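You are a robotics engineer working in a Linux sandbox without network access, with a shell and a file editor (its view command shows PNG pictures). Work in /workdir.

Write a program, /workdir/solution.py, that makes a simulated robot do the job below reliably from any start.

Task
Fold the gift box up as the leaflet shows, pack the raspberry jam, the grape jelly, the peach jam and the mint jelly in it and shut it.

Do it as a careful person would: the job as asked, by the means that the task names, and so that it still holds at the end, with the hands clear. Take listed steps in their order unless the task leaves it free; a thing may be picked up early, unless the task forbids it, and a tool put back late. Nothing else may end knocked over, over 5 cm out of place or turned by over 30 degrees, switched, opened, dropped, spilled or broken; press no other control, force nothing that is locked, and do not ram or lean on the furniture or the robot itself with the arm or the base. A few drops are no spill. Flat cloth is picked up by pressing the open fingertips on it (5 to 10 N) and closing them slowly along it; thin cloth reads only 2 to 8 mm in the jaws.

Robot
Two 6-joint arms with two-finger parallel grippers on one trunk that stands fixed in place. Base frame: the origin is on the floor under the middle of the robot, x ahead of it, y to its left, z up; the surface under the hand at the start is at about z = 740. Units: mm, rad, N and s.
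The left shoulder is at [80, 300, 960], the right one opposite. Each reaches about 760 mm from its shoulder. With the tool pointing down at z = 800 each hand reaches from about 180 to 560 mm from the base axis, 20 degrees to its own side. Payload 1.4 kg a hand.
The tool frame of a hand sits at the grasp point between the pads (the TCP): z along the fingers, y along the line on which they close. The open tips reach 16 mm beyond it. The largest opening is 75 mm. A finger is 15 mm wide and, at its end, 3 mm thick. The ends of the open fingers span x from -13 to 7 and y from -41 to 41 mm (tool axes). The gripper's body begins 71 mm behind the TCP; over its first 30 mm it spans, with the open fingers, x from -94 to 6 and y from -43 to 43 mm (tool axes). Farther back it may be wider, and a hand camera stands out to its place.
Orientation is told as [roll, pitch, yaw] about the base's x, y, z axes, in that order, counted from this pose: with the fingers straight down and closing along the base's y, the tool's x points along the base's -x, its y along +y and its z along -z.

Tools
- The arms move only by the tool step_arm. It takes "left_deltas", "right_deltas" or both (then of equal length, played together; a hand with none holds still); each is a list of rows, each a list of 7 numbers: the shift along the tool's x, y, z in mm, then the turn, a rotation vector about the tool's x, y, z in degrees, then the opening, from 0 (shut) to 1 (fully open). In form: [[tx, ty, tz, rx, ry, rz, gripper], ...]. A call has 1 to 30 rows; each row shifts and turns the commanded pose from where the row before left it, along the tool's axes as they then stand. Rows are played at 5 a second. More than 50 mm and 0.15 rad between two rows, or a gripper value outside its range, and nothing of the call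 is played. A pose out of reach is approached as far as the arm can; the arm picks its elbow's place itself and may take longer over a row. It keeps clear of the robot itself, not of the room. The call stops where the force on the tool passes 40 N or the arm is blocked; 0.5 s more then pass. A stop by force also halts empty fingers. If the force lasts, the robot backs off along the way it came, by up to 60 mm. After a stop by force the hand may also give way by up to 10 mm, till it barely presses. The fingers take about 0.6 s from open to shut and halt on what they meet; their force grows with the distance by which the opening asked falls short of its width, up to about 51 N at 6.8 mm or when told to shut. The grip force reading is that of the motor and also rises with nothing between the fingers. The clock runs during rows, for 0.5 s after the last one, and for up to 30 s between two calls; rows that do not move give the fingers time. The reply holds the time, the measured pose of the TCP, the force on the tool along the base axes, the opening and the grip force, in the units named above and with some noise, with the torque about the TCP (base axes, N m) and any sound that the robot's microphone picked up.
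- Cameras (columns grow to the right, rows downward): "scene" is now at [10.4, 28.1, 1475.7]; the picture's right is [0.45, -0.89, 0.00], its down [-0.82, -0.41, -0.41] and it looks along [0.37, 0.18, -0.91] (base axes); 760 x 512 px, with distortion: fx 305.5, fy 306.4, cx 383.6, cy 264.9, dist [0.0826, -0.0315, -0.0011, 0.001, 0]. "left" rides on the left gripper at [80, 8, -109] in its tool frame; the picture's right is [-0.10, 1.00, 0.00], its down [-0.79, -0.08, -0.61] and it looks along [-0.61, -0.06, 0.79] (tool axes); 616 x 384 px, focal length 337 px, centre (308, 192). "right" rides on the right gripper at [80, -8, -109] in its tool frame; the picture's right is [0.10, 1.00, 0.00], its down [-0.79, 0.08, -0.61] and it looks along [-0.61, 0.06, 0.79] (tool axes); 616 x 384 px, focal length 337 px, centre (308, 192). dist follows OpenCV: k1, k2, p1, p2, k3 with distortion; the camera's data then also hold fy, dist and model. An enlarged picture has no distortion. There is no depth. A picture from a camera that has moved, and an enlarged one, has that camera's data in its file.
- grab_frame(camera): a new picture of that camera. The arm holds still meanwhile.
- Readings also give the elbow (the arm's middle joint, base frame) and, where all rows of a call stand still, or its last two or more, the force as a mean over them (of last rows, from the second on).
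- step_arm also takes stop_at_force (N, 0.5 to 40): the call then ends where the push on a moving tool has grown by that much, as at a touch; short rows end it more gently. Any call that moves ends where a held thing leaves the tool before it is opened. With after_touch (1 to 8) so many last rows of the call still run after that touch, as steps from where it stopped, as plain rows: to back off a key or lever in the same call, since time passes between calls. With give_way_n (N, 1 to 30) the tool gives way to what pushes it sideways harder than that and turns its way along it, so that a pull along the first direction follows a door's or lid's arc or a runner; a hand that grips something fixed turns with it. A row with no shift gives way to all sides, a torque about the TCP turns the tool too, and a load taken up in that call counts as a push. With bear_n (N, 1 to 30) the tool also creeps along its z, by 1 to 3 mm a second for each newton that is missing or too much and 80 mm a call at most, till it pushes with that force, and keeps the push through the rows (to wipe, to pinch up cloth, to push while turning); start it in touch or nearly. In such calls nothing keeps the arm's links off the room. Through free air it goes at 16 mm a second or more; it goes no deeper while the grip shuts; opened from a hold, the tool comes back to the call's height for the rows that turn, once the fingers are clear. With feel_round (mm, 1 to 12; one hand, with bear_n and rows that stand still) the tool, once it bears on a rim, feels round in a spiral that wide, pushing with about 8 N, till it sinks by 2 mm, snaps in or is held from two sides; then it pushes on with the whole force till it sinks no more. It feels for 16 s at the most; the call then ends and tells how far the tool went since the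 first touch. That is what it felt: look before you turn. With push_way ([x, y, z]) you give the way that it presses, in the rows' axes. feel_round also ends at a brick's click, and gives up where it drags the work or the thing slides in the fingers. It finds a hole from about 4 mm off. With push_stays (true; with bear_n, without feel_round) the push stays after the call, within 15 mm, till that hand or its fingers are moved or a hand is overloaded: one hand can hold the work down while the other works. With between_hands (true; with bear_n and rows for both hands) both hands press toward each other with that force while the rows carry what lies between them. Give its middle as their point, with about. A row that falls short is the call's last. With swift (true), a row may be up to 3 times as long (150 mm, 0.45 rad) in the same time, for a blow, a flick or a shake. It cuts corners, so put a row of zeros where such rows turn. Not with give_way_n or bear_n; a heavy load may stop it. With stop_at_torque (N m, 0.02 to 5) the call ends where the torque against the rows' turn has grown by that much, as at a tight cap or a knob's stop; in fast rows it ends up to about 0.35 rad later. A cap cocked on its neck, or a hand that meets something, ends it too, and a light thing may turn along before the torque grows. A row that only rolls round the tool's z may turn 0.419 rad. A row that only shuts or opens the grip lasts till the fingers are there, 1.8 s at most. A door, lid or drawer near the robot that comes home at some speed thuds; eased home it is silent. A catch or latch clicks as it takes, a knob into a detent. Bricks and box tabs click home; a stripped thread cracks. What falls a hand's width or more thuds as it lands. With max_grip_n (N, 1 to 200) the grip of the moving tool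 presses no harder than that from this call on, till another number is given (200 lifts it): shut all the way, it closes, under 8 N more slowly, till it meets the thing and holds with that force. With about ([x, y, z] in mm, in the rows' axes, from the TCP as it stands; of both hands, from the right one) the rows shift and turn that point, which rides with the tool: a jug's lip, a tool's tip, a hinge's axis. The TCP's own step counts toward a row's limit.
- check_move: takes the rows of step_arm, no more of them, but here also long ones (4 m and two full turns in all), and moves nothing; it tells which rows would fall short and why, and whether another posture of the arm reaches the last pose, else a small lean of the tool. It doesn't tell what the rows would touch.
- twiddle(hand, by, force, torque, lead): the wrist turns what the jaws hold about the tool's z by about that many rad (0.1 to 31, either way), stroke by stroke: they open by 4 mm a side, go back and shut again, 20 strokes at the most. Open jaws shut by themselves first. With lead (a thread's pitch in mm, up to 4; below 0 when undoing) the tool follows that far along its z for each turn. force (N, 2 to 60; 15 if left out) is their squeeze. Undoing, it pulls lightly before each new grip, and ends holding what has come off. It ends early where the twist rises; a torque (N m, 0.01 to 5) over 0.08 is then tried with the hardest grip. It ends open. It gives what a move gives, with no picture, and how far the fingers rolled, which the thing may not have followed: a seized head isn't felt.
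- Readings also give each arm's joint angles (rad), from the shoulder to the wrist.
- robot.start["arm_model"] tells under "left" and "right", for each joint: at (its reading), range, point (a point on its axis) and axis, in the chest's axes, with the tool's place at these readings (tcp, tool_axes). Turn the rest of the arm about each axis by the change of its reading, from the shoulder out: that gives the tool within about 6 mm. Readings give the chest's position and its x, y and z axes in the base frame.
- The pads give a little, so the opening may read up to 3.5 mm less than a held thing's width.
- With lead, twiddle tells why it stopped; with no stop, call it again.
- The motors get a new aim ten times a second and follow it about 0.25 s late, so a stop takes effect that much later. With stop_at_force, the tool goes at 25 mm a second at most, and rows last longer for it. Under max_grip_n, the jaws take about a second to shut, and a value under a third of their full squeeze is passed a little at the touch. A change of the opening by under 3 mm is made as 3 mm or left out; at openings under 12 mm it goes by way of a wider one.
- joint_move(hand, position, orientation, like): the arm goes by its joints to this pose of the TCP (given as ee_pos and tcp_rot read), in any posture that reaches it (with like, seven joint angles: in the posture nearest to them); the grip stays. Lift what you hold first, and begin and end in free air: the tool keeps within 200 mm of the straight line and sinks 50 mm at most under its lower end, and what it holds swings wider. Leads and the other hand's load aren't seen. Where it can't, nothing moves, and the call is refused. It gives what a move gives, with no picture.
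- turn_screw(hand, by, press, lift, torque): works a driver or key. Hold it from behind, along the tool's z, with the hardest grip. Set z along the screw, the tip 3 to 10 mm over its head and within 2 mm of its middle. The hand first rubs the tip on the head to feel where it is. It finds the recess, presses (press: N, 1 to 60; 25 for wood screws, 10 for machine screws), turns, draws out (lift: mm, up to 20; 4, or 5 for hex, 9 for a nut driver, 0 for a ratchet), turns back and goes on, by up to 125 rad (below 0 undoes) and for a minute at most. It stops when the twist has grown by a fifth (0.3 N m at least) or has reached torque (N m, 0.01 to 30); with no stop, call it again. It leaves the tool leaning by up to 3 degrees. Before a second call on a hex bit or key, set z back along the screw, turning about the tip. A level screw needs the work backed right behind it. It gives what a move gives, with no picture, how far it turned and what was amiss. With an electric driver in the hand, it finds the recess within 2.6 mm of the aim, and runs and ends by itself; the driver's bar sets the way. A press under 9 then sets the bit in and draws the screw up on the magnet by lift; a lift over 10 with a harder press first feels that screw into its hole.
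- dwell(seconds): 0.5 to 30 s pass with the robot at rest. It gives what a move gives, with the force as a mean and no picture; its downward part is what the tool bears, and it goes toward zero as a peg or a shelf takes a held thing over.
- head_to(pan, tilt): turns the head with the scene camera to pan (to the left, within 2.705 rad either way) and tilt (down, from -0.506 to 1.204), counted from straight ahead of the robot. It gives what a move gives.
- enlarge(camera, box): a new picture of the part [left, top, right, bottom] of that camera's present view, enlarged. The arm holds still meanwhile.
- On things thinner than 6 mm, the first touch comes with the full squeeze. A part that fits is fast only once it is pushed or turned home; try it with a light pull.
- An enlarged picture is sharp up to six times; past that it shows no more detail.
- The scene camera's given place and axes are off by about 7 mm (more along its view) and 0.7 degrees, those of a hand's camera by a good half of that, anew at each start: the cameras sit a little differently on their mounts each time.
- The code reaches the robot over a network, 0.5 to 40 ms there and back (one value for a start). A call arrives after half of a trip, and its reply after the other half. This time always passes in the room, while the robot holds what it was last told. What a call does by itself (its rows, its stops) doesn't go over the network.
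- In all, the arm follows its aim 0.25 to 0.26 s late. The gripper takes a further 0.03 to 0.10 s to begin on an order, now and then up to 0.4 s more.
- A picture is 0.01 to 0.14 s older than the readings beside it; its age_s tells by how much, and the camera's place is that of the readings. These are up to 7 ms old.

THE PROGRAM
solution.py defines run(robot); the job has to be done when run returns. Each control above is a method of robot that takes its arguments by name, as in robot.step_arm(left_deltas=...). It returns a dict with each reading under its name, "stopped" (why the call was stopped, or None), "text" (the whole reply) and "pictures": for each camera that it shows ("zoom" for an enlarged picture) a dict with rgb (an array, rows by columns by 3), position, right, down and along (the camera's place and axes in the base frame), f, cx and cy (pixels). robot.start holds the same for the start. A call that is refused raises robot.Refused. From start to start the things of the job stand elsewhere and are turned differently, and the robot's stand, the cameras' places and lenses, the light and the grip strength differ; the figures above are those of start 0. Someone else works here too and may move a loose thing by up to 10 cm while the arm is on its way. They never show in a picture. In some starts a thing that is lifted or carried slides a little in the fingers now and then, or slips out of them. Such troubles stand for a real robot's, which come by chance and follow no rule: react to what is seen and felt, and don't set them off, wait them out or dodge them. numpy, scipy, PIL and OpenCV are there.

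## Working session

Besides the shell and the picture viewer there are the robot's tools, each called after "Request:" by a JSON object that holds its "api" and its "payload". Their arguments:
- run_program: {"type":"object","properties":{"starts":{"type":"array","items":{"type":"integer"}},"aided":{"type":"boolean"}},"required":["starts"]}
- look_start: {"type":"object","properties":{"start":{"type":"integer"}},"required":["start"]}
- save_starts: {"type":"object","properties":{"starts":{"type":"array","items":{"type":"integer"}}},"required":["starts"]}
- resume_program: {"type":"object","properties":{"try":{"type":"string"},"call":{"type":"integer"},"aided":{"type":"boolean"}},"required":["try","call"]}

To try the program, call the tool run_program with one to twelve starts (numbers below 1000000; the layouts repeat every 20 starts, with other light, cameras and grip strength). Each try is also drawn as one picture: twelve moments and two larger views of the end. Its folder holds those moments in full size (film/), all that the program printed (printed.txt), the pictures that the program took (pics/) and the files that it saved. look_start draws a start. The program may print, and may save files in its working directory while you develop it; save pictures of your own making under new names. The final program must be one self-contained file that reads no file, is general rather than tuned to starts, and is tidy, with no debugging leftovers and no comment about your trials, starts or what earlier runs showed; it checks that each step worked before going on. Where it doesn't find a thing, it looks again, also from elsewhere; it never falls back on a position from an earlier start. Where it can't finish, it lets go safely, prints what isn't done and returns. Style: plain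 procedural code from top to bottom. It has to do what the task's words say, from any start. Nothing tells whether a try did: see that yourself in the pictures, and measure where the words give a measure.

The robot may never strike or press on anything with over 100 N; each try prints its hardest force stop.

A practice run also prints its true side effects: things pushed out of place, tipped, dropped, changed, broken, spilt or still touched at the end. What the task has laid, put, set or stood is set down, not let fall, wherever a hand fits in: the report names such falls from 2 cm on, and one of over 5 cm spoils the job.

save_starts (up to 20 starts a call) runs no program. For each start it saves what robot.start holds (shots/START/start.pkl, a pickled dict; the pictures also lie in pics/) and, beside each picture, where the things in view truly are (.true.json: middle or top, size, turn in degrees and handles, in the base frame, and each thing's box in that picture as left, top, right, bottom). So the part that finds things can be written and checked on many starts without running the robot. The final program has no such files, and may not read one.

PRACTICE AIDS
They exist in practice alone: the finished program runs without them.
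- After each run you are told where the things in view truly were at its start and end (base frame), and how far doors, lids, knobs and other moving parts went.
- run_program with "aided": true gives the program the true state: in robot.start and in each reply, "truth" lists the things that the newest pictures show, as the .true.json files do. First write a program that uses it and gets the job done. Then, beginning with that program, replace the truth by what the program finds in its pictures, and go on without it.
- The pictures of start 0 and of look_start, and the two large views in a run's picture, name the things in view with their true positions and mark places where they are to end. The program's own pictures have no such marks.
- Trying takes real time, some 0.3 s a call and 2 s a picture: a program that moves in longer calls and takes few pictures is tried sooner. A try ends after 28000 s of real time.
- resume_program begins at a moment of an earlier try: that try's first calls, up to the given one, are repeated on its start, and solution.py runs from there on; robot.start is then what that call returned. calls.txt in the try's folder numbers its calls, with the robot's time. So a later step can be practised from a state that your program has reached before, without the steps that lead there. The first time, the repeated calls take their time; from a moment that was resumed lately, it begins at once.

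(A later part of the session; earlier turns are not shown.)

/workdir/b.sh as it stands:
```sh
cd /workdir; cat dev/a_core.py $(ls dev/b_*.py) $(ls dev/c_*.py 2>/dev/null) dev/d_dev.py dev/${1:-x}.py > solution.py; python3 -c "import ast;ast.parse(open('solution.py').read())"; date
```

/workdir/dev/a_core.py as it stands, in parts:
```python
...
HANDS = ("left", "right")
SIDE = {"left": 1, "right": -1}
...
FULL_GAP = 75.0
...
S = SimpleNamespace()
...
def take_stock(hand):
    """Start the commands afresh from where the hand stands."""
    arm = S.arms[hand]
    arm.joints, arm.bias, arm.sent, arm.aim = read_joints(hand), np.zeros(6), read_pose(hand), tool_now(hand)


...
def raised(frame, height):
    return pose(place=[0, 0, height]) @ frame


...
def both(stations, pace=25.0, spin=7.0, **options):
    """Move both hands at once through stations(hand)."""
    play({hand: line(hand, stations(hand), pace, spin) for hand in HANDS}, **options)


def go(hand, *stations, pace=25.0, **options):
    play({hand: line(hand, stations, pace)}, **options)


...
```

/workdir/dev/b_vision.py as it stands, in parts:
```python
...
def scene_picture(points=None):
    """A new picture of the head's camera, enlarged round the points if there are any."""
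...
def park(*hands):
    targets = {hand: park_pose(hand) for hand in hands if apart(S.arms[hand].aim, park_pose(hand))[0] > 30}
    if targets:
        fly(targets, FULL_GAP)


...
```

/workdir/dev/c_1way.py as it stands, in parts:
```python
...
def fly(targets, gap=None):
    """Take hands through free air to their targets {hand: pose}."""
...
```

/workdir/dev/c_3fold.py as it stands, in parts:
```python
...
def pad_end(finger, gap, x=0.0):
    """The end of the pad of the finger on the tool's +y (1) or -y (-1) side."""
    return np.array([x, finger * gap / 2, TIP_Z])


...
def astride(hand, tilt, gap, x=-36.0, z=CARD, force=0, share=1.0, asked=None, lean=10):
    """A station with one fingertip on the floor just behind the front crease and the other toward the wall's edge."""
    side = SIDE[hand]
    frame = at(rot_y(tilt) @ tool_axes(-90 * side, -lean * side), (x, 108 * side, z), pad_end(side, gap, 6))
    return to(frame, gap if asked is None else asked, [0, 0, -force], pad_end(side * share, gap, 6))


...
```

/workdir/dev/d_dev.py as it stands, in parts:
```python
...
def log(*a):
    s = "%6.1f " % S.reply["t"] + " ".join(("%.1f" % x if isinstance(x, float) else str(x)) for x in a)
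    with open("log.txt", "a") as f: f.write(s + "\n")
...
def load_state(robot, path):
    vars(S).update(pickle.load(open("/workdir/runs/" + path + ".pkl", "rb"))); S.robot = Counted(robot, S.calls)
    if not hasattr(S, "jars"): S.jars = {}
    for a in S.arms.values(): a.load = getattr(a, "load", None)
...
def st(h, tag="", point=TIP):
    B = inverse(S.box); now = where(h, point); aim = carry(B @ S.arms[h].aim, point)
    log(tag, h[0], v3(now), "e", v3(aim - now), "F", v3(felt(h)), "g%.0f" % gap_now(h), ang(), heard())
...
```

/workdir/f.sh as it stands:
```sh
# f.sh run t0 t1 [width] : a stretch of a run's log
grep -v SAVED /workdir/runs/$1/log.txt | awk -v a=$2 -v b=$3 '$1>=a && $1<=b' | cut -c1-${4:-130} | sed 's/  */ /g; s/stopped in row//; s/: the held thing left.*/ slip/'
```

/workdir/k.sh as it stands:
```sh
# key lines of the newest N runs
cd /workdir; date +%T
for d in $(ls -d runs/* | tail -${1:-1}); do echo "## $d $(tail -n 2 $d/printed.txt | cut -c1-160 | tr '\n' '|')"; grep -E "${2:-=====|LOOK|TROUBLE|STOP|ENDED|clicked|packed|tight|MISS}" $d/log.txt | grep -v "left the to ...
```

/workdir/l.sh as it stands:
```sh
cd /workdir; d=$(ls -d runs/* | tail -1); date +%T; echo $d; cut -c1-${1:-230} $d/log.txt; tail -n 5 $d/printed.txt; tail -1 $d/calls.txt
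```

Request:
{"api": "run_program", "payload": {"starts": [2,11,12,14,16,18], "aided": true}}

```text
start 2: the program ran to its end; ended at 857 s after 591 calls; force stops 1, the hardest at 40 N; side effects: none; picture: runs/047_start2/film.png
truly, at the start (base frame, mm): gift box middle [384.0, -2.0, 741.0], turned -88.0 degrees; raspberry jam middle [479.0, 220.0, 761.0], turned -178.0 degrees; gift box inside top [388.0, -2.0, 743.0], turned -88.0 degrees; grape jelly middle [597.0, 288.0, 761.0], turned 22.0 degrees; peach jam middle [460.0, -335.0, 761.0], turned -1.0 degrees; mint jelly middle [593.0, -352.0, 761.0], turned -43.0 degrees; gift box left outer wall middle [379.0, 154.0, 741.0], turned to -0.0 degrees (shut 90.0, open 0.0); gift box left wall top middle [378.0, 190.0, 741.0], turned to -0.0 degrees (shut 90.0, open 0.0); gift box left front ear middle [308.0, 133.0, 741.0], turned to -0.0 degrees (shut 90.0, open 0.0); gift box left inner wall middle [377.0, 224.0, 741.0], turned to -0.0 degrees (shut 90.0, open 0.0); gift box left back ear middle [452.0, 138.0, 741.0], turned to 0.0 degrees (shut 90.0, open 0.0); gift box right front ear middle [316.0, -142.0, 741.0], turned to -0.0 degrees (shut 90.0, open 0.0); gift box left lid wing middle [525.0, 137.0, 741.0], turned to 0.0 degrees (shut 90.0, open 0.0); gift box front wall middle [310.0, -4.0, 741.0], turned to -0.0 degrees (shut 90.0, open 0.0); gift box right outer wall middle [388.0, -158.0, 741.0], turned to -0.0 degrees (shut 90.0, open 0.0); gift box right wall top middle [389.0, -194.0, 741.0], turned to -0.0 degrees (shut 90.0, open 0.0)
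truly, at the end (base frame, mm): gift box middle [397.0, -9.0, 741.0], turned -89.0 degrees; grape jelly middle [407.0, 26.0, 764.0], turned 24.0 degrees; gift box right wall top middle [400.0, -129.0, 806.0], turned to 92.0 degrees (shut 90.0, open 0.0); gift box right front ear middle [376.0, -129.0, 772.0], turned to 89.3 degrees (shut 90.0, open 0.0); gift box left wall top middle [395.0, 112.0, 806.0], turned to 93.6 degrees (shut 90.0, open 0.0); gift box right outer wall middle [400.0, -132.0, 774.0], turned to 89.6 degrees (shut 90.0, open 0.0); gift box left front ear middle [371.0, 111.0, 772.0], turned to 89.3 degrees (shut 90.0, open 0.0); gift box right inner wall middle [400.0, -125.0, 775.0], turned to 87.4 degrees (shut 90.0, open 0.0); gift box left outer wall middle [395.0, 115.0, 774.0], turned to 89.6 degrees (shut 90.0, open 0.0); gift box right lid wing middle [402.0, -119.0, 782.0], turned to 92.7 degrees (shut 90.0, open 0.0); gift box left inner wall middle [395.0, 108.0, 774.0], turned to 85.8 degrees (shut 90.0, open 0.0); gift box left lid wing middle [398.0, 102.0, 782.0], turned to 94.6 degrees (shut 90.0, open 0.0)
truly, parts that move: gift box left outer wall turns from 90 (shut) to 0 (open) degrees: -0 at the start, -0 to 90.4 on the way, 89.6 at the end; gift box left wall top turns from 90 (shut) to 0 (open) degrees: -0 at the start, -0.2 to 99.6 on the way, 93.6 at the end; gift box left front ear turns from 90 (shut) to 0 (open) degrees: -0 at the start, -2.1 to 148.8 on the way, 89.3 at the end; gift box left inner wall turns from 90 (shut) to 0 (open) degrees: -0 at the start, -0 to 110.4 on the way, 85.8 at the end; gift box left back ear turns from 90 (shut) to 0 (open) degrees: 0 at the start, -4.4 to 152.6 on the way, 89.3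 at the end; gift box right front ear turns from 90 (shut) to 0 (open) degrees: -0 at the start, -1.2 to 143.2 on the way, 89.3 at the end; gift box left lid wing turns from 90 (shut) to 0 (open) degrees: 0 at the start, -38.6 to 163.4 on the way, 94.6 at the end; gift box front wall turns from 90 (shut) to 0 (open) degrees: -0 at the start, -0 to 135.5 on the way, 89.2 at the end
Stopped: couldn't shut the lid
Not done: shut the lid

start 11: the program ran to its end; ended at 269 s after 201 calls; force stops 0; side effects: none; picture: runs/047_start11/film.png
truly, at the start (base frame, mm): gift box middle [297.0, -20.0, 741.0], turned -98.0 degrees; raspberry jam middle [389.0, 228.0, 761.0], turned 102.0 degrees; gift box inside top [301.0, -20.0, 743.0], turned -98.0 degrees; grape jelly middle [523.0, 241.0, 761.0], turned 38.0 degrees; peach jam middle [276.0, -370.0, 761.0], turned -20.0 degrees; mint jelly middle [447.0, -240.0, 761.0], turned -94.0 degrees; gift box right back ear middle [350.0, -166.0, 741.0], turned to 0.0 degrees (shut 90.0, open 0.0); gift box right outer wall middle [277.0, -174.0, 741.0], turned to -0.0 degrees (shut 90.0, open 0.0); gift box right wall top middle [272.0, -210.0, 741.0], turned to -0.0 degrees (shut 90.0, open 0.0); gift box right lid wing middle [423.0, -173.0, 741.0], turned to 0.0 degrees (shut 90.0, open 0.0); gift box right inner wall middle [267.0, -244.0, 741.0], turned to -0.0 degrees (shut 90.0, open 0.0); gift box left outer wall middle [318.0, 135.0, 741.0], turned to -0.0 degrees (shut 90.0, open 0.0); gift box left back ear middle [387.0, 107.0, 741.0], turned to 0.0 degrees (shut 90.0, open 0.0); gift box left wall top middle [323.0, 170.0, 741.0], turned to -0.0 degrees (shut 90.0, open 0.0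); gift box left front ear middle [244.0, 127.0, 741.0], turned to -0.0 degrees (shut 90.0, open 0.0); gift box right front ear middle [207.0, -146.0, 741.0], turned to -0.0 degrees (shut 90.0, open 0.0)
truly, at the end (base frame, mm): gift box middle [296.0, -5.0, 742.0], turned -94.0 degrees; raspberry jam middle [490.0, 450.0, 761.0], turned 102.0 degrees; gift box inside top [300.0, -5.0, 743.0], turned -94.0 degrees; grape jelly middle [520.0, 325.0, 761.0], turned 38.0 degrees; peach jam middle [337.0, -440.0, 761.0], turned -20.0 degrees; mint jelly middle [524.0, -341.0, 761.0], turned -94.0 degrees; gift box right inner wall middle [282.0, -231.0, 742.0], turned to 0.0 degrees (shut 90.0, open 0.0); gift box left inner wall middle [311.0, 222.0, 742.0], turned to 0.0 degrees (shut 90.0, open 0.0); gift box right wall top middle [284.0, -196.0, 742.0], turned to 0.0 degrees (shut 90.0, open 0.0); gift box left wall top middle [309.0, 187.0, 742.0], turned to 0.2 degrees (shut 90.0, open 0.0); gift box right outer wall middle [286.0, -160.0, 742.0], turned to 0.0 degrees (shut 90.0, open 0.0); gift box right front ear middle [215.0, -137.0, 742.0], turned to 0.0 degrees (shut 90.0, open 0.0); gift box left outer wall middle [307.0, 151.0, 742.0], turned to 0.0 degrees (shut 90.0, open 0.0); gift box left front ear middle [233.0, 137.0, 742.0], turned to 0.0 degrees (shut 90.0, open 0.0); gift box right back ear middle [359.0, -147.0, 742.0], turned to -0.0 degrees (shut 90.0, open 0.0); gift box right lid wing middle [432.0, -149.0, 742.0], turned to 0.0 degrees (shut 90.0, open 0.0)
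truly, parts that move: gift box right back ear turns from 90 (shut) to 0 (open) degrees: 0 at the start, 0 to 0 on the way, -0 at the end; gift box right outer wall turns from 90 (shut) to 0 (open) degrees: -0 at the start, -0 to -0 on the way, 0 at the end; gift box right wall top turns from 90 (shut) to 0 (open) degrees: -0 at the start, -0 to -0 on the way, 0 at the end; gift box right lid wing turns from 90 (shut) to 0 (open) degrees: 0 at the start, 0 to 0 on the way, 0 at the end; gift box right inner wall turns from 90 (shut) to 0 (open) degrees: -0 at the start, -0 to -0 on the way, 0 at the end; gift box left outer wall turns from 90 (shut) to 0 (open) degrees: -0 at the start, -0 to -0 on the way, 0 at the end; gift box left back ear turns from 90 (shut) to 0 (open) degrees: 0 at the start, 0 to 0 on the way, 0 at the end; gift box left wall top turns from 90 (shut) to 0 (open) degrees: -0 at the start, -0 to 0.2 on the way, 0.2 at the end
Stopped: couldn't raise the front wall
Not done: raise the front and back walls; turn the ears in; roll the side walls over; pack the jars; bend the lid's flaps; shut the lid

start 12: the program ran to its end; ended at 570 s after 393 calls; force stops 1, the hardest at 46 N; side effects: none; picture: runs/047_start12/film.png
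truly, at the start (base frame, mm): gift box middle [359.0, 212.0, 741.0], turned -83.0 degrees; raspberry jam middle [262.0, 463.0, 761.0], turned 79.0 degrees; gift box inside top [363.0, 213.0, 743.0], turned -83.0 degrees; grape jelly middle [626.0, 254.0, 761.0], turned -155.0 degrees; peach jam middle [593.0, -242.0, 761.0], turned -5.0 degrees; mint jelly middle [486.0, -149.0, 761.0], turned 168.0 degrees; gift box left front ear middle [270.0, 339.0, 741.0], turned to -0.0 degrees (shut 90.0, open 0.0); gift box left outer wall middle [339.0, 367.0, 741.0], turned to -0.0 degrees (shut 90.0, open 0.0); gift box front wall middle [285.0, 203.0, 741.0], turned to -0.0 degrees (shut 90.0, open 0.0); gift box left wall top middle [334.0, 402.0, 741.0], turned to -0.0 degrees (shut 90.0, open 0.0); gift box left back ear middle [413.0, 358.0, 741.0], turned to 0.0 degrees (shut 90.0, open 0.0); gift box back wall middle [432.0, 221.0, 741.0], turned to -0.0 degrees (shut 90.0, open 0.0); gift box left inner wall middle [330.0, 437.0, 741.0], turned to -0.0 degrees (shut 90.0, open 0.0); gift box left lid wing middle [485.0, 364.0, 741.0], turned to 0.0 degrees (shut 90.0, open 0.0); gift box lid middle [504.0, 231.0, 741.0], turned to -0.0 degrees (shut 90.0, open 0.0); gift box right front ear middle [305.0, 66.0, 741.0], turned to -0.0 degrees (shut 90.0, open 0.0)
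truly, at the end (base frame, mm): gift box middle [408.0, -20.0, 741.0], turned -92.0 degrees; raspberry jam middle [409.0, 490.0, 761.0], turned 78.0 degrees; gift box inside top [412.0, -20.0, 743.0], turned -92.0 degrees; grape jelly middle [546.0, 398.0, 761.0], turned -155.0 degrees; peach jam middle [532.0, -325.0, 761.0], turned -5.0 degrees; mint jelly middle [623.0, -333.0, 761.0], turned 168.0 degrees; gift box left inner wall middle [416.0, 207.0, 742.0], turned to -0.1 degrees (shut 90.0, open 0.0); gift box left wall top middle [414.0, 172.0, 742.0], turned to -0.2 degrees (shut 90.0, open 0.0); gift box right wall top middle [404.0, -140.0, 808.0], turned to 70.0 degrees (shut 90.0, open 0.0); gift box right front ear middle [380.0, -139.0, 773.0], turned to 89.3 degrees (shut 90.0, open 0.0); gift box right outer wall middle [404.0, -143.0, 774.0], turned to 89.8 degrees (shut 90.0, open 0.0); gift box right inner wall middle [404.0, -136.0, 777.0], turned to 107.9 degrees (shut 90.0, open 0.0); gift box left front ear middle [387.0, 103.0, 773.0], turned to 84.0 degrees (shut 90.0, open 0.0); gift box left outer wall middle [413.0, 136.0, 742.0], turned to 0.2 degrees (shut 90.0, open 0.0); gift box right lid wing middle [494.0, -158.0, 833.0], turned to 1.2 degrees (shut 90.0, open 0.0); gift box right back ear middle [445.0, -141.0, 777.0], turned to 89.2 degrees (shut 90.0, open 0.0)
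truly, parts that move: gift box left front ear turns from 90 (shut) to 0 (open) degrees: -0 at the start, -1 to 146.7 on the way, 84 at the end; gift box left outer wall turns from 90 (shut) to 0 (open) degrees: -0 at the start, -0 to 3.5 on the way, 0.2 at the end; gift box front wall turns from 90 (shut) to 0 (open) degrees: -0 at the start, -0 to 129.7 on the way, 87.9 at the end; gift box left wall top turns from 90 (shut) to 0 (open) degrees: -0 at the start, -0.3 to 2.4 on the way, -0.2 at the end; gift box left back ear turns from 90 (shut) to 0 (open) degrees: 0 at the start, -3 to 147.5 on the way, 84.3 at the end; gift box back wall turns from 90 (shut) to 0 (open) degrees: -0 at the start, -0 to 78.3 on the way, 61.6 at the end; gift box left inner wall turns from 90 (shut) to 0 (open) degrees: -0 at the start, -0.1 to 1.2 on the way, -0.1 at the end; gift box left lid wing turns from 90 (shut) to 0 (open) degrees: 0 at the start, -23.2 to 1.3 on the way, -8.6 at the end
Stopped: couldn't lock the right side wall
Not done: roll the side walls over; pack the jars; bend the lid's flaps; shut the lid

start 14: the program ran to its end; ended at 251 s after 193 calls; force stops 0; side effects: none; picture: runs/047_start14/film.png
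truly, at the start (base frame, mm): gift box middle [249.0, 4.0, 741.0], turned -90.0 degrees; raspberry jam middle [377.0, 286.0, 761.0], turned -110.0 degrees; gift box inside top [253.0, 4.0, 743.0], turned -90.0 degrees; grape jelly middle [468.0, 369.0, 761.0], turned -137.0 degrees; peach jam middle [262.0, -307.0, 761.0], turned 82.0 degrees; mint jelly middle [375.0, -251.0, 761.0], turned 91.0 degrees; gift box right back ear middle [320.0, -134.0, 741.0], turned to 0.0 degrees (shut 90.0, open 0.0); gift box right outer wall middle [248.0, -152.0, 741.0], turned to -0.0 degrees (shut 90.0, open 0.0); gift box right lid wing middle [393.0, -131.0, 741.0], turned to 0.0 degrees (shut 90.0, open 0.0); gift box right wall top middle [248.0, -188.0, 741.0], turned to -0.0 degrees (shut 90.0, open 0.0); gift box back wall middle [323.0, 4.0, 741.0], turned to -0.0 degrees (shut 90.0, open 0.0); gift box right inner wall middle [248.0, -223.0, 741.0], turned to -0.0 degrees (shut 90.0, open 0.0); gift box lid middle [395.0, 3.0, 741.0], turned to -0.0 degrees (shut 90.0, open 0.0); gift box right front ear middle [176.0, -133.0, 741.0], turned to -0.0 degrees (shut 90.0, open 0.0); gift box left back ear middle [321.0, 141.0, 741.0], turned to 0.0 degrees (shut 90.0, open 0.0); gift box left outer wall middle [249.0, 160.0, 741.0], turned to -0.0 degrees (shut 90.0, open 0.0)
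truly, at the end (base frame, mm): gift box middle [293.0, -4.0, 742.0], turned -90.0 degrees; raspberry jam middle [392.0, 440.0, 761.0], turned -110.0 degrees; gift box inside top [297.0, -4.0, 743.0], turned -90.0 degrees; grape jelly middle [491.0, 441.0, 761.0], turned -137.0 degrees; peach jam middle [376.0, -451.0, 761.0], turned 81.0 degrees; mint jelly middle [532.0, -319.0, 761.0], turned 92.0 degrees; gift box left inner wall middle [293.0, 223.0, 742.0], turned to -0.0 degrees (shut 90.0, open 0.0); gift box right inner wall middle [293.0, -231.0, 742.0], turned to 0.0 degrees (shut 90.0, open 0.0); gift box left wall top middle [293.0, 188.0, 742.0], turned to 0.1 degrees (shut 90.0, open 0.0); gift box right wall top middle [293.0, -196.0, 742.0], turned to 0.1 degrees (shut 90.0, open 0.0); gift box left outer wall middle [293.0, 152.0, 741.0], turned to -0.0 degrees (shut 90.0, open 0.0); gift box right outer wall middle [293.0, -160.0, 741.0], turned to -0.0 degrees (shut 90.0, open 0.0); gift box left front ear middle [221.0, 133.0, 742.0], turned to 0.0 degrees (shut 90.0, open 0.0); gift box right front ear middle [221.0, -142.0, 742.0], turned to 0.0 degrees (shut 90.0, open 0.0); gift box right back ear middle [366.0, -142.0, 742.0], turned to 0.0 degrees (shut 90.0, open 0.0); gift box left back ear middle [365.0, 134.0, 742.0], turned to 0.0 degrees (shut 90.0, open 0.0)
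truly, parts that move: gift box right back ear turns from 90 (shut) to 0 (open) degrees: 0 at the start, 0 to 0 on the way, 0 at the end; gift box right outer wall turns from 90 (shut) to 0 (open) degrees: -0 at the start, -0 to -0 on the way, -0 at the end; gift box right lid wing turns from 90 (shut) to 0 (open) degrees: 0 at the start, 0 to 0 on the way, 0 at the end; gift box right wall top turns from 90 (shut) to 0 (open) degrees: -0 at the start, -0 to 0.1 on the way, 0.1 at the end; gift box back wall turns from 90 (shut) to 0 (open) degrees: -0 at the start, -0 to -0 on the way, 0 at the end; gift box right inner wall turns from 90 (shut) to 0 (open) degrees: -0 at the start, -0 to -0 on the way, 0 at the end; gift box lid turns from 90 (shut) to 0 (open) degrees: -0 at the start, -0 to -0 on the way, -0 at the end; gift box right front ear turns from 90 (shut) to 0 (open) degrees: -0 at the start, -0 to -0 on the way, 0 at the end
Stopped: couldn't raise the front wall
Not done: raise the front and back walls; turn the ears in; roll the side walls over; pack the jars; bend the lid's flaps; shut the lid

start 16: the program ran to its end; ended at 506 s after 355 calls; force stops 1, the hardest at 48 N; side effects: none; picture: runs/047_start16/film.png
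truly, at the start (base frame, mm): gift box middle [453.0, 206.0, 741.0], turned -115.0 degrees; raspberry jam middle [615.0, 406.0, 761.0], turned 9.0 degrees; gift box inside top [457.0, 204.0, 743.0], turned -115.0 degrees; grape jelly middle [531.0, 527.0, 761.0], turned -154.0 degrees; peach jam middle [518.0, -124.0, 761.0], turned 162.0 degrees; mint jelly middle [434.0, -214.0, 761.0], turned -114.0 degrees; gift box right inner wall middle [356.0, 1.0, 741.0], turned to -0.0 degrees (shut 90.0, open 0.0); gift box right wall top middle [371.0, 32.0, 741.0], turned to -0.0 degrees (shut 90.0, open 0.0); gift box right outer wall middle [386.0, 65.0, 741.0], turned to -0.0 degrees (shut 90.0, open 0.0); gift box right front ear middle [329.0, 112.0, 741.0], turned to -0.0 degrees (shut 90.0, open 0.0); gift box right back ear middle [459.0, 50.0, 741.0], turned to 0.0 degrees (shut 90.0, open 0.0); gift box right lid wing middle [526.0, 22.0, 741.0], turned to 0.0 degrees (shut 90.0, open 0.0); gift box front wall middle [387.0, 237.0, 741.0], turned to -0.0 degrees (shut 90.0, open 0.0); gift box left front ear middle [447.0, 361.0, 741.0], turned to -0.0 degrees (shut 90.0, open 0.0); gift box back wall middle [520.0, 174.0, 741.0], turned to -0.0 degrees (shut 90.0, open 0.0); gift box left inner wall middle [551.0, 411.0, 741.0], turned to -0.0 degrees (shut 90.0, open 0.0)
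truly, at the end (base frame, mm): gift box middle [405.0, -5.0, 741.0], turned -90.0 degrees; raspberry jam middle [625.0, 360.0, 761.0], turned 8.0 degrees; gift box inside top [409.0, -5.0, 743.0], turned -90.0 degrees; grape jelly middle [531.0, 527.0, 761.0], turned -154.0 degrees; peach jam middle [622.0, -337.0, 761.0], turned 163.0 degrees; mint jelly middle [536.0, -324.0, 761.0], turned -114.0 degrees; gift box left inner wall middle [405.0, 221.0, 743.0], turned to 0.5 degrees (shut 90.0, open 0.0); gift box left wall top middle [405.0, 186.0, 742.0], turned to 0.7 degrees (shut 90.0, open 0.0); gift box right wall top middle [406.0, -126.0, 808.0], turned to 70.0 degrees (shut 90.0, open 0.0); gift box left outer wall middle [405.0, 151.0, 742.0], turned to 0.6 degrees (shut 90.0, open 0.0); gift box left front ear middle [380.0, 116.0, 773.0], turned to 84.2 degrees (shut 90.0, open 0.0); gift box right front ear middle [381.0, -126.0, 773.0], turned to 89.3 degrees (shut 90.0, open 0.0); gift box right outer wall middle [406.0, -129.0, 774.0], turned to 89.8 degrees (shut 90.0, open 0.0); gift box right inner wall middle [406.0, -121.0, 777.0], turned to 107.9 degrees (shut 90.0, open 0.0); gift box right lid wing middle [496.0, -140.0, 833.0], turned to 1.0 degrees (shut 90.0, open 0.0); gift box left lid wing middle [497.0, 130.0, 831.0], turned to -6.1 degrees (shut 90.0, open 0.0)
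truly, parts that move: gift box right inner wall turns from 90 (shut) to 0 (open) degrees: -0 at the start, -0 to 110.7 on the way, 107.9 at the end; gift box right wall top turns from 90 (shut) to 0 (open) degrees: -0 at the start, -0.1 to 99.9 on the way, 70 at the end; gift box right outer wall turns from 90 (shut) to 0 (open) degrees: -0 at the start, -0.2 to 90.4 on the way, 89.8 at the end; gift box right front ear turns from 90 (shut) to 0 (open) degrees: -0 at the start, -2.6 to 143.9 on the way, 89.3 at the end; gift box right back ear turns from 90 (shut) to 0 (open) degrees: 0 at the start, -1.5 to 143.2 on the way, 89.2 at the end; gift box right lid wing turns from 90 (shut) to 0 (open) degrees: 0 at the start, 0 to 1.1 on the way, 1 at the end; gift box front wall turns from 90 (shut) to 0 (open) degrees: -0 at the start, -0 to 125.2 on the way, 88.2 at the end; gift box left front ear turns from 90 (shut) to 0 (open) degrees: -0 at the start, -1.9 to 146.8 on the way, 84.2 at the end
Stopped: couldn't lock the right side wall
Not done: roll the side walls over; pack the jars; bend the lid's flaps; shut the lid

start 18: the program ran to its end; ended at 258 s after 195 calls; force stops 0; side effects: none; picture: runs/047_start18/film.png
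truly, at the start (base frame, mm): gift box middle [300.0, 162.0, 741.0], turned -91.0 degrees; raspberry jam middle [387.0, 352.0, 761.0], turned -160.0 degrees; gift box inside top [304.0, 162.0, 743.0], turned -91.0 degrees; grape jelly middle [511.0, 353.0, 761.0], turned 175.0 degrees; peach jam middle [490.0, -99.0, 761.0], turned 167.0 degrees; mint jelly middle [365.0, -235.0, 761.0], turned -36.0 degrees; gift box right inner wall middle [298.0, -65.0, 741.0], turned to -0.0 degrees (shut 90.0, open 0.0); gift box right wall top middle [299.0, -30.0, 741.0], turned to -0.0 degrees (shut 90.0, open 0.0); gift box right outer wall middle [299.0, 6.0, 741.0], turned to -0.0 degrees (shut 90.0, open 0.0); gift box right front ear middle [227.0, 25.0, 741.0], turned to -0.0 degrees (shut 90.0, open 0.0); gift box right back ear middle [371.0, 23.0, 741.0], turned to 0.0 degrees (shut 90.0, open 0.0); gift box right lid wing middle [444.0, 25.0, 741.0], turned to 0.0 degrees (shut 90.0, open 0.0); gift box front wall middle [227.0, 163.0, 741.0], turned to -0.0 degrees (shut 90.0, open 0.0); gift box back wall middle [375.0, 161.0, 741.0], turned to -0.0 degrees (shut 90.0, open 0.0); gift box left inner wall middle [303.0, 389.0, 741.0], turned to -0.0 degrees (shut 90.0, open 0.0); gift box left wall top middle [302.0, 354.0, 741.0], turned to -0.0 degrees (shut 90.0, open 0.0)
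truly, at the end (base frame, mm): gift box middle [309.0, 13.0, 742.0], turned -89.0 degrees; raspberry jam middle [468.0, 453.0, 761.0], turned -160.0 degrees; gift box inside top [313.0, 13.0, 743.0], turned -89.0 degrees; grape jelly middle [511.0, 353.0, 761.0], turned 175.0 degrees; peach jam middle [604.0, -322.0, 761.0], turned 166.0 degrees; mint jelly middle [515.0, -311.0, 761.0], turned -36.0 degrees; gift box left inner wall middle [306.0, 240.0, 742.0], turned to -0.0 degrees (shut 90.0, open 0.0); gift box right inner wall middle [311.0, -214.0, 742.0], turned to 0.0 degrees (shut 90.0, open 0.0); gift box left wall top middle [306.0, 205.0, 742.0], turned to 0.0 degrees (shut 90.0, open 0.0); gift box right wall top middle [311.0, -179.0, 742.0], turned to 0.2 degrees (shut 90.0, open 0.0); gift box left outer wall middle [307.0, 169.0, 742.0], turned to 0.0 degrees (shut 90.0, open 0.0); gift box left front ear middle [235.0, 150.0, 742.0], turned to 0.0 degrees (shut 90.0, open 0.0); gift box right outer wall middle [310.0, -143.0, 741.0], turned to -0.0 degrees (shut 90.0, open 0.0); gift box right front ear middle [238.0, -126.0, 742.0], turned to 0.0 degrees (shut 90.0, open 0.0); gift box left back ear middle [379.0, 151.0, 742.0], turned to 0.0 degrees (shut 90.0, open 0.0); gift box right back ear middle [382.0, -124.0, 742.0], turned to 0.0 degrees (shut 90.0, open 0.0)
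truly, parts that move: gift box right inner wall turns from 90 (shut) to 0 (open) degrees: -0 at the start, -0 to -0 on the way, 0 at the end; gift box right wall top turns from 90 (shut) to 0 (open) degrees: -0 at the start, -0 to 0.2 on the way, 0.2 at the end; gift box right outer wall turns from 90 (shut) to 0 (open) degrees: -0 at the start, -0 to -0 on the way, -0 at the end; gift box right front ear turns from 90 (shut) to 0 (open) degrees: -0 at the start, -0 to -0 on the way, 0 at the end; gift box right back ear turns from 90 (shut) to 0 (open) degrees: 0 at the start, 0 to 0 on the way, 0 at the end; gift box right lid wing turns from 90 (shut) to 0 (open) degrees: 0 at the start, 0 to 0 on the way, 0 at the end; gift box front wall turns from 90 (shut) to 0 (open) degrees: -0 at the start, -0 to -0 on the way, 0 at the end; gift box back wall turns from 90 (shut) to 0 (open) degrees: -0 at the start, -0 to -0 on the way, 0 at the end
Stopped: couldn't raise the front wall
Not done: raise the front and back walls; turn the ears in; roll the side walls over; pack the jars; bend the lid's flaps; shut the lid
```

```bash
cd /workdir && sh k.sh 6 "TROUBLE|STOP|ENDED|tight|MISS|===== .* [1-9]" 120
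```

```text
19:17:13
## runs/047_start11 Stopped: couldn't raise the front wall|Not done: raise the front and back walls; turn the ears in; roll the side walls over; pack the jars; bend the lid's flaps; shut the lid|
 183.4 TROUBLE a finger missed the front wall's edge
 195.1 ===== raise the front wall 1
 207.9 TROUBLE a finger missed the front wall's edge
 219.8 ===== raise the front wall 2
 232.8 TROUBLE a finger missed the front wall's edge
 244.4 ===== raise the front wall 3
 257.4 TROUBLE a finger missed the front wall's edge
## runs/047_start12 Stopped: couldn't lock the right side wall|Not done: roll the side walls over; pack the jars; bend the lid's flaps; shut the lid|
 122.7 ===== slide the blank into reach 1
 280.0 STOP stopped in row 10 (left hand): the force on the tool passed its limit at 46 N (the readings are from after t
 280.0 TROUBLE stopped in row 10 (left hand): the force on the tool passed its limit at 46 N (the readings are from afte
 527.6 ===== lock the right side wall 1
 540.2 ===== lock the right side wall 2
 554.8 ===== lock the right side wall 3
## runs/047_start14 Stopped: couldn't raise the front wall|Not done: raise the front and back walls; turn the ears in; roll the side walls over; pack the jars; bend the lid's flaps; shut the lid|
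 180.0 TROUBLE a finger missed the front wall's edge
 191.8 ===== raise the front wall 1
 198.8 TROUBLE a finger missed the front wall's edge
 211.1 ===== raise the front wall 2
 218.7 TROUBLE a finger missed the front wall's edge
 231.3 ===== raise the front wall 3
 238.0 TROUBLE a finger missed the front wall's edge
## runs/047_start16 Stopped: couldn't lock the right side wall|Not done: roll the side walls over; pack the jars; bend the lid's flaps; shut the lid|
 102.9 ===== slide the blank into reach 1
 224.4 STOP stopped in row 13 (left hand): the force on the tool passed its limit at 48 N (the readings are from after t
 224.4 TROUBLE stopped in row 13 (left hand): the force on the tool passed its limit at 48 N (the readings are from afte
 466.2 ===== lock the right side wall 1
 479.2 ===== lock the right side wall 2
 492.6 ===== lock the right side wall 3
## runs/047_start18 Stopped: couldn't raise the front wall|Not done: raise the front and back walls; turn the ears in; roll the side walls over; pack the jars; bend the lid's flaps; shut the lid|
 107.2 ===== slide the blank into reach 1
 181.9 STOP stopped in row 3 (right hand): the arm was blocked (arm near the robot's body); the commanded pose is now th
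 181.9 TROUBLE stopped in row 3 (right hand): the arm was blocked (arm near the robot's body); the commanded pose is now
 193.4 ===== raise the front wall 1
 205.4 TROUBLE a finger missed the front wall's edge
 217.2 ===== raise the front wall 2
 222.5 STOP stopped in row 2 (right hand): the arm was blocked (arm near the robot's body); the commanded pose is now th
 222.5 TROUBLE stopped in row 2 (right hand): the arm was blocked (arm near the robot's body); the commanded pose is now
 234.0 ===== raise the front wall 3
 245.8 TROUBLE a finger missed the front wall's edge
## runs/047_start2 Stopped: couldn't shut the lid|Not done: shut the lid|
 320.5 STOP stopped in row 5 (right hand): the force on the tool passed its limit at 40 N (the readings are from after t
 320.5 TROUBLE stopped in row 5 (right hand): the force on the tool passed its limit at 40 N (the readings are from afte
 332.0 ===== turn the left ears in 1
 633.4 ===== bend the left wing 1
 665.7 ===== bend the left wing 2
 811.3 ===== shut the lid 1
 830.0 ===== shut the lid 2
```

```bash
cd /workdir && sh f.sh 047_start11 168 208 100; echo; sh f.sh 047_start14 165 200 100; echo;  sh f.sh 047_start18 170 206 100; echo; sh f.sh 047_start12 175 250 100 | grep -v " r -"
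```

```text
 171.5 blank [304. -10.] -4.2 0.8 754
 171.5 ===== raise the front wall 0
 176.1 astride TRUTH ([296.0, -5.0, 742.0], -94.0, 0) 
 183.4 grip l -70,108,36 e -1,0,-34 F -1,0,0 g0 
 183.4 grip r -68,-158,83 e -3,50,-81 F 0,0,0 g0 
 183.4 TROUBLE a finger missed the front wall's edge
 195.1 LOOK 304,-10,-4 true 296,-5,-4 front=1
 195.1 ===== raise the front wall 1
 200.4 astride TRUTH ([296.0, -5.0, 742.0], -94.0, 0) 
 207.9 grip l -71,108,35 e 0,0,-33 F 0,1,0 g0 
 207.9 grip r -68,-168,84 e -3,60,-82 F -1,0,0 g0 
 207.9 TROUBLE a finger missed the front wall's edge

 165.4 right view 490 misses 1.6 2.3 True
 169.7 blank [292.3 1.6] -0.2 0.8 707
 169.7 ===== raise the front wall 0
 172.5 astride TRUTH ([293.0, -4.0, 742.0], -90.0, 0) 
 180.0 grip l -69,108,49 e -2,0,-47 F 0,0,-1 g0 
 180.0 grip r -70,-108,56 e -1,0,-55 F 0,0,0 g0 
 180.0 TROUBLE a finger missed the front wall's edge
 191.8 LOOK 292,2,0 true 293,-4,0 front=8
 191.8 ===== raise the front wall 1
 195.2 astride TRUTH ([293.0, -4.0, 742.0], -90.0, 0) 
 198.8 grip l -44,109,55 e 1,-1,-52 F -1,1,0 g57 
 198.8 grip r -42,-108,56 e -2,0,-53 F 1,0,0 g54 
 198.8 TROUBLE a finger missed the front wall's edge

 172.8 right view 449 misses 2.2 2.5 True
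 177.4 blank [324.6 8.1] 1.0 0.8 837
 177.4 ===== raise the front wall 0
 180.9 astride TRUTH ([309.0, 13.0, 742.0], -89.0, 0) 
 181.9 STOP  3 (right hand): the arm was blocked (arm near the robot's body); the comm
 181.9 TROUBLE  3 (right hand): the arm was blocked (arm near the robot's body); the c
 193.4 LOOK 325,8,1 true 309,13,1 front=0
 193.4 ===== raise the front wall 1
 197.6 astride TRUTH ([309.0, 13.0, 742.0], -89.0, 0) 
 205.4 grip l -76,119,20 e 5,-11,-19 F -1,0,1 g0 
 205.4 grip r -71,-108,18 e 0,0,-16 F 0,0,0 g1 
 205.4 TROUBLE a finger missed the front wall's edge

 177.4 right view 621 misses 0.8 3.3 True
 180.0 right view 454 misses 0.4 3.2 True
 183.3 right view 552 misses 0.4 3.1 True
 186.1 right view 257 misses 1.1 3.1 True
 188.4 right view 288 misses 1.9 3.0 True
 191.9 right view 587 misses 0.8 2.9 True
 194.9 right view 416 misses 1.7 3.0 True
 199.5 blank [340. 8.5] 1.4 0.8 838
 199.5 ===== raise the front wall 0
 203.1 astride TRUTH ([341.0, -2.0, 742.0], -88.0, 0) 
 221.6 grip l -41,104,3 e 2,4,0 F -1,-2,22 g64 
 223.2 tilt 8 l -42,105,2 e 6,3,1 F -3,-2,26 g63 front=11 
 224.4 tilt 17 l -42,106,3 e 6,2,0 F -3,-2,22 g63 front=20 
 245.8 grip l -40,106,1 e 2,2,2 F -4,-1,26 g67 front=6 
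 247.4 tilt 8 l -39,105,2 e 3,3,1 F -3,-2,25 g66 front=16 
 248.4 tilt 16 l -40,106,2 e 3,2,1 F -2,-2,24 g66 front=25 
 249.7 tilt 28 l -44,107,3 e 6,1,0 F -2,-1,20 g61 front=36 
```

```bash
cd /workdir && for s in 2 16 12; do grep -E "astride|grip l|blank \[" runs/047_start$s/log.txt | tail -n +3 | head -6 | cut -c1-70 | sed 's/  */ /g' | tr '\n' ';'; echo; done; awk '$2>=168 && $2<=181' runs/047_start14/calls.txt; ls runs/047_start14/film; grep -h "astride" -A2 runs/026_start[45]/log.txt | head -8 | cut -c1-150
```

```text
 68.6 blank [383.9 1.6] 1.6 0.9 820; 82.1 blank [349.1 -1.2] 0.2 0.9 829; 138.8 blank [349.1 -1.2] 0.2 0.9 830; 142.3 astride TRUTH ([349.0, -5.0, 742.0], -90.0, 0) ; 146.2 grip l -39,109,2 e 2,-1,1 F -3,0,24 g67 ; 156.2 grip l -38,108,2 e 2,0,1 F -4,0,20 g69 front=6 ;
 84.6 blank [448. 212.7] -25.6 0.9 804; 102.9 blank [348.3 57.4] -4.5 0.9 818; 116.7 blank [343.1 13.4] -1.8 0.9 821; 174.4 blank [343.2 13.4] -1.8 0.9 820; 177.2 astride TRUTH ([349.0, 6.0, 742.0], -92.0, 0) ; 181.3 grip l -37,107,2 e 0,1,1 F -3,-2,24 g68 ;
 102.5 blank [358.9 222.2] 6.9 0.8 821; 122.7 blank [337.9 37.4] 1.0 0.8 840; 137.8 blank [340. 8.5] 1.4 0.8 838; 199.5 blank [340. 8.5] 1.4 0.8 838; 203.1 astride TRUTH ([341.0, -2.0, 742.0], -88.0, 0) ; 221.6 grip l -41,104,3 e 2,4,0 F -1,-2,22 g64 ;
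129 168.7 s step_arm
130 169.7 s head_to
131 169.7 s grab_frame
132 169.8 s enlarge
133 172.5 s step_arm
134 172.5 s enlarge
135 173.2 s step_arm
136 173.9 s step_arm
137 174.7 s step_arm
138 180.0 s step_arm
139 180.7 s step_arm
00_0s.png
01_11s.png
02_35s.png
03_52s.png
04_70s.png
05_89s.png
06_106s.png
07_120s.png
08_146s.png
09_170s.png
10_215s.png
11_251s.png
```

```bash
cd /workdir && grep SAVED runs/047_start14/log.txt | head -5; cat > dev/x.py <<'EOF'
def run(robot):
    load_state(robot, "047_start14/cal")
    fly({hand: astride(hand, -2, FULL_GAP, z=60).frame for hand in HANDS}, FULL_GAP)
    def rep(tag):
        for h in HANDS: st(h, tag, pad_end(SIDE[h], 75, 6)); log(np.array(S.reply[h + "_joint angles"]).round(2).tolist(), S.reply[h + "_elbow"], S.arms[h].joints.round(2).tolist())
    rep("hover"); scene_picture(); log(S.reply["text"][-300:])
    both(lambda hand: [astride(hand, -2, FULL_GAP, z=12)]); log(S.reply["text"][:400]); rep("down"); scene_picture()
    go("right", raised(S.arms["right"].aim, 100)); park("right")
    take_stock("left"); go("left", astride("left", -2, FULL_GAP, z=12)); rep("alone")
EOF
sh b.sh
```

```text
  99.3 SAVED stand_the_jars_aside0 call 77
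 113.4 SAVED slide_the_blank_into_reach0 call 91
 169.7 SAVED cal call 132
 191.8 SAVED raise_the_front_wall0 call 147
 211.1 SAVED raise_the_front_wall1 call 162
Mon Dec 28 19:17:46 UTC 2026
```

Request:
{"api": "resume_program", "payload": {"try": "047_start14", "call": 132, "aided": true}}

```text
start 14: the program ran to its end; ended at 179 s after 8 calls; force stops 0; side effects: none; picture: runs/048_start14/film.png
truly, at the start (base frame, mm): gift box middle [249.0, 4.0, 741.0], turned -90.0 degrees; raspberry jam middle [377.0, 286.0, 761.0], turned -110.0 degrees; gift box inside top [253.0, 4.0, 743.0], turned -90.0 degrees; grape jelly middle [468.0, 369.0, 761.0], turned -137.0 degrees; peach jam middle [262.0, -307.0, 761.0], turned 82.0 degrees; mint jelly middle [375.0, -251.0, 761.0], turned 91.0 degrees; gift box right back ear middle [320.0, -134.0, 741.0], turned to 0.0 degrees (shut 90.0, open 0.0); gift box right outer wall middle [248.0, -152.0, 741.0], turned to -0.0 degrees (shut 90.0, open 0.0); gift box right lid wing middle [393.0, -131.0, 741.0], turned to 0.0 degrees (shut 90.0, open 0.0); gift box right wall top middle [248.0, -188.0, 741.0], turned to -0.0 degrees (shut 90.0, open 0.0); gift box back wall middle [323.0, 4.0, 741.0], turned to -0.0 degrees (shut 90.0, open 0.0); gift box right inner wall middle [248.0, -223.0, 741.0], turned to -0.0 degrees (shut 90.0, open 0.0); gift box lid middle [395.0, 3.0, 741.0], turned to -0.0 degrees (shut 90.0, open 0.0); gift box right front ear middle [176.0, -133.0, 741.0], turned to -0.0 degrees (shut 90.0, open 0.0); gift box left back ear middle [321.0, 141.0, 741.0], turned to 0.0 degrees (shut 90.0, open 0.0); gift box left outer wall middle [249.0, 160.0, 741.0],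 turned to -0.0 degrees (shut 90.0, open 0.0)
truly, at the end (base frame, mm): gift box middle [293.0, -4.0, 742.0], turned -90.0 degrees; raspberry jam middle [392.0, 440.0, 761.0], turned -110.0 degrees; gift box inside top [297.0, -4.0, 743.0], turned -90.0 degrees; grape jelly middle [491.0, 441.0, 761.0], turned -137.0 degrees; peach jam middle [376.0, -451.0, 761.0], turned 81.0 degrees; mint jelly middle [532.0, -319.0, 761.0], turned 92.0 degrees; gift box left front ear middle [221.0, 133.0, 742.0], turned to 0.0 degrees (shut 90.0, open 0.0); gift box left outer wall middle [293.0, 152.0, 741.0], turned to -0.0 degrees (shut 90.0, open 0.0); gift box front wall middle [220.0, -4.0, 742.0], turned to 0.0 degrees (shut 90.0, open 0.0); gift box left wall top middle [293.0, 188.0, 742.0], turned to 0.1 degrees (shut 90.0, open 0.0); gift box left inner wall middle [293.0, 223.0, 742.0], turned to -0.0 degrees (shut 90.0, open 0.0); gift box left back ear middle [365.0, 134.0, 742.0], turned to 0.0 degrees (shut 90.0, open 0.0); gift box back wall middle [368.0, -4.0, 742.0], turned to 0.0 degrees (shut 90.0, open 0.0); gift box left lid wing middle [438.0, 131.0, 742.0], turned to 0.0 degrees (shut 90.0, open 0.0); gift box lid middle [440.0, -4.0, 742.0], turned to -0.0 degrees (shut 90.0, open 0.0); gift box right front ear middle [221.0, -142.0, 742.0], turned to 0.0 degrees (shut 90.0, open 0.0)
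truly, parts that move: gift box right back ear turns from 90 (shut) to 0 (open) degrees: 0 at the start, 0 to 0 on the way, 0 at the end; gift box right outer wall turns from 90 (shut) to 0 (open) degrees: -0 at the start, -0 to -0 on the way, -0 at the end; gift box right lid wing turns from 90 (shut) to 0 (open) degrees: 0 at the start, 0 to 0 on the way, 0 at the end; gift box right wall top turns from 90 (shut) to 0 (open) degrees: -0 at the start, -0 to 0.1 on the way, 0.1 at the end; gift box back wall turns from 90 (shut) to 0 (open) degrees: -0 at the start, -0 to -0 on the way, 0 at the end; gift box right inner wall turns from 90 (shut) to 0 (open) degrees: -0 at the start, -0 to -0 on the way, 0 at the end; gift box lid turns from 90 (shut) to 0 (open) degrees: -0 at the start, -0 to -0 on the way, -0 at the end; gift box right front ear turns from 90 (shut) to 0 (open) degrees: -0 at the start, -0 to -0 on the way, 0 at the end
```

```bash
cd /workdir && sh l.sh 400; ls runs/048*/pics
```

```text
19:21:28
runs/048_start14
 172.4 hover l -35,110,60 e -1,-2,0 F 0,1,0 g75  
 172.4 [0.9, 0.18, 0.0, 2.32, 0.55, 1.51, -0.63] [101.8, 247.0, 1219.9] [0.91, 0.18, 2.32, 0.55, 1.51, -0.63]
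 172.4 hover r -36,-110,61 e 0,2,-1 F 0,-1,0 g75  
 172.4 [0.9, 0.14, 0.0, 2.37, 0.52, 1.5, -0.67] [95.0, -256.0, 1221.0] [0.91, 0.14, 2.36, 0.51, 1.5, -0.67]
 172.4 taken
 173.2 t: 173.2
left_ee_pos: [230.0, 111.7, 807.9]
left_tcp_rot: [0.017, -0.12, -1.539]
left_force: [1.0, -0.2, 2.5]
left_wrist_torque: [0.07, 0.17, 0.02]
left_finger_gap: 74.9
left_grip_force: 0.1
left_joint angles: [0.902, 0.202, 0.0, 2.33, 0.501, 1.513, -0.634]
left_elbow: [105.0, 243.1, 1219.1]
left hand out of reach, approached as far as the arm can: row 1 (row 1: the arm would meet the robot's body
 173.2 down l -31,106,54 e -5,2,-42 F 1,0,2 g75  left hand out of reach, approached as far as the arm can: row 1 (row 1: the arm  | right hand out of reach, approached as far as the arm can: row 1 (row 1: the arm
 173.2 [0.9, 0.2, 0.0, 2.33, 0.5, 1.51, -0.63] [105.0, 243.1, 1219.1] [0.91, 0.33, 2.38, 0.34, 1.51, -0.63]
 173.2 down r -34,-108,59 e -2,0,-47 F 0,0,0 g75  left hand out of reach, approached as far as the arm can: row 1 (row 1: the arm  | right hand out of reach, approached as far as the arm can: row 1 (row 1: the arm
 173.2 [0.9, 0.15, 0.0, 2.37, 0.5, 1.5, -0.67] [96.0, -253.8, 1221.1] [0.91, 0.3, 2.43, 0.29, 1.5, -0.67]
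 178.7 alone l -31,105,54 e -5,3,-42 F 1,-1,3 g75  left hand out of reach, approached as far as the arm can: row 1 (row 1: the arm 
 178.7 [0.9, 0.2, 0.0, 2.33, 0.5, 1.51, -0.63] [105.0, 243.1, 1219.1] [0.91, 0.33, 2.38, 0.34, 1.51, -0.63]
 178.7 alone r -54,-489,206 e 1,0,-2 F 1,0,0 g75  left hand out of reach, approached as far as the arm can: row 1 (row 1: the arm 
 178.7 [-0.54, -0.03, 0.0, 1.93, 1.28, 1.59, -0.9] [71.0, -306.9, 1224.0] [-0.54, -0.02, 1.94, 1.27, 1.6, -0.91]
140 178.7 s step_arm
158_zoom.json
158_zoom.png
161_scene.json
161_scene.png
163_scene.json
163_scene.png
```

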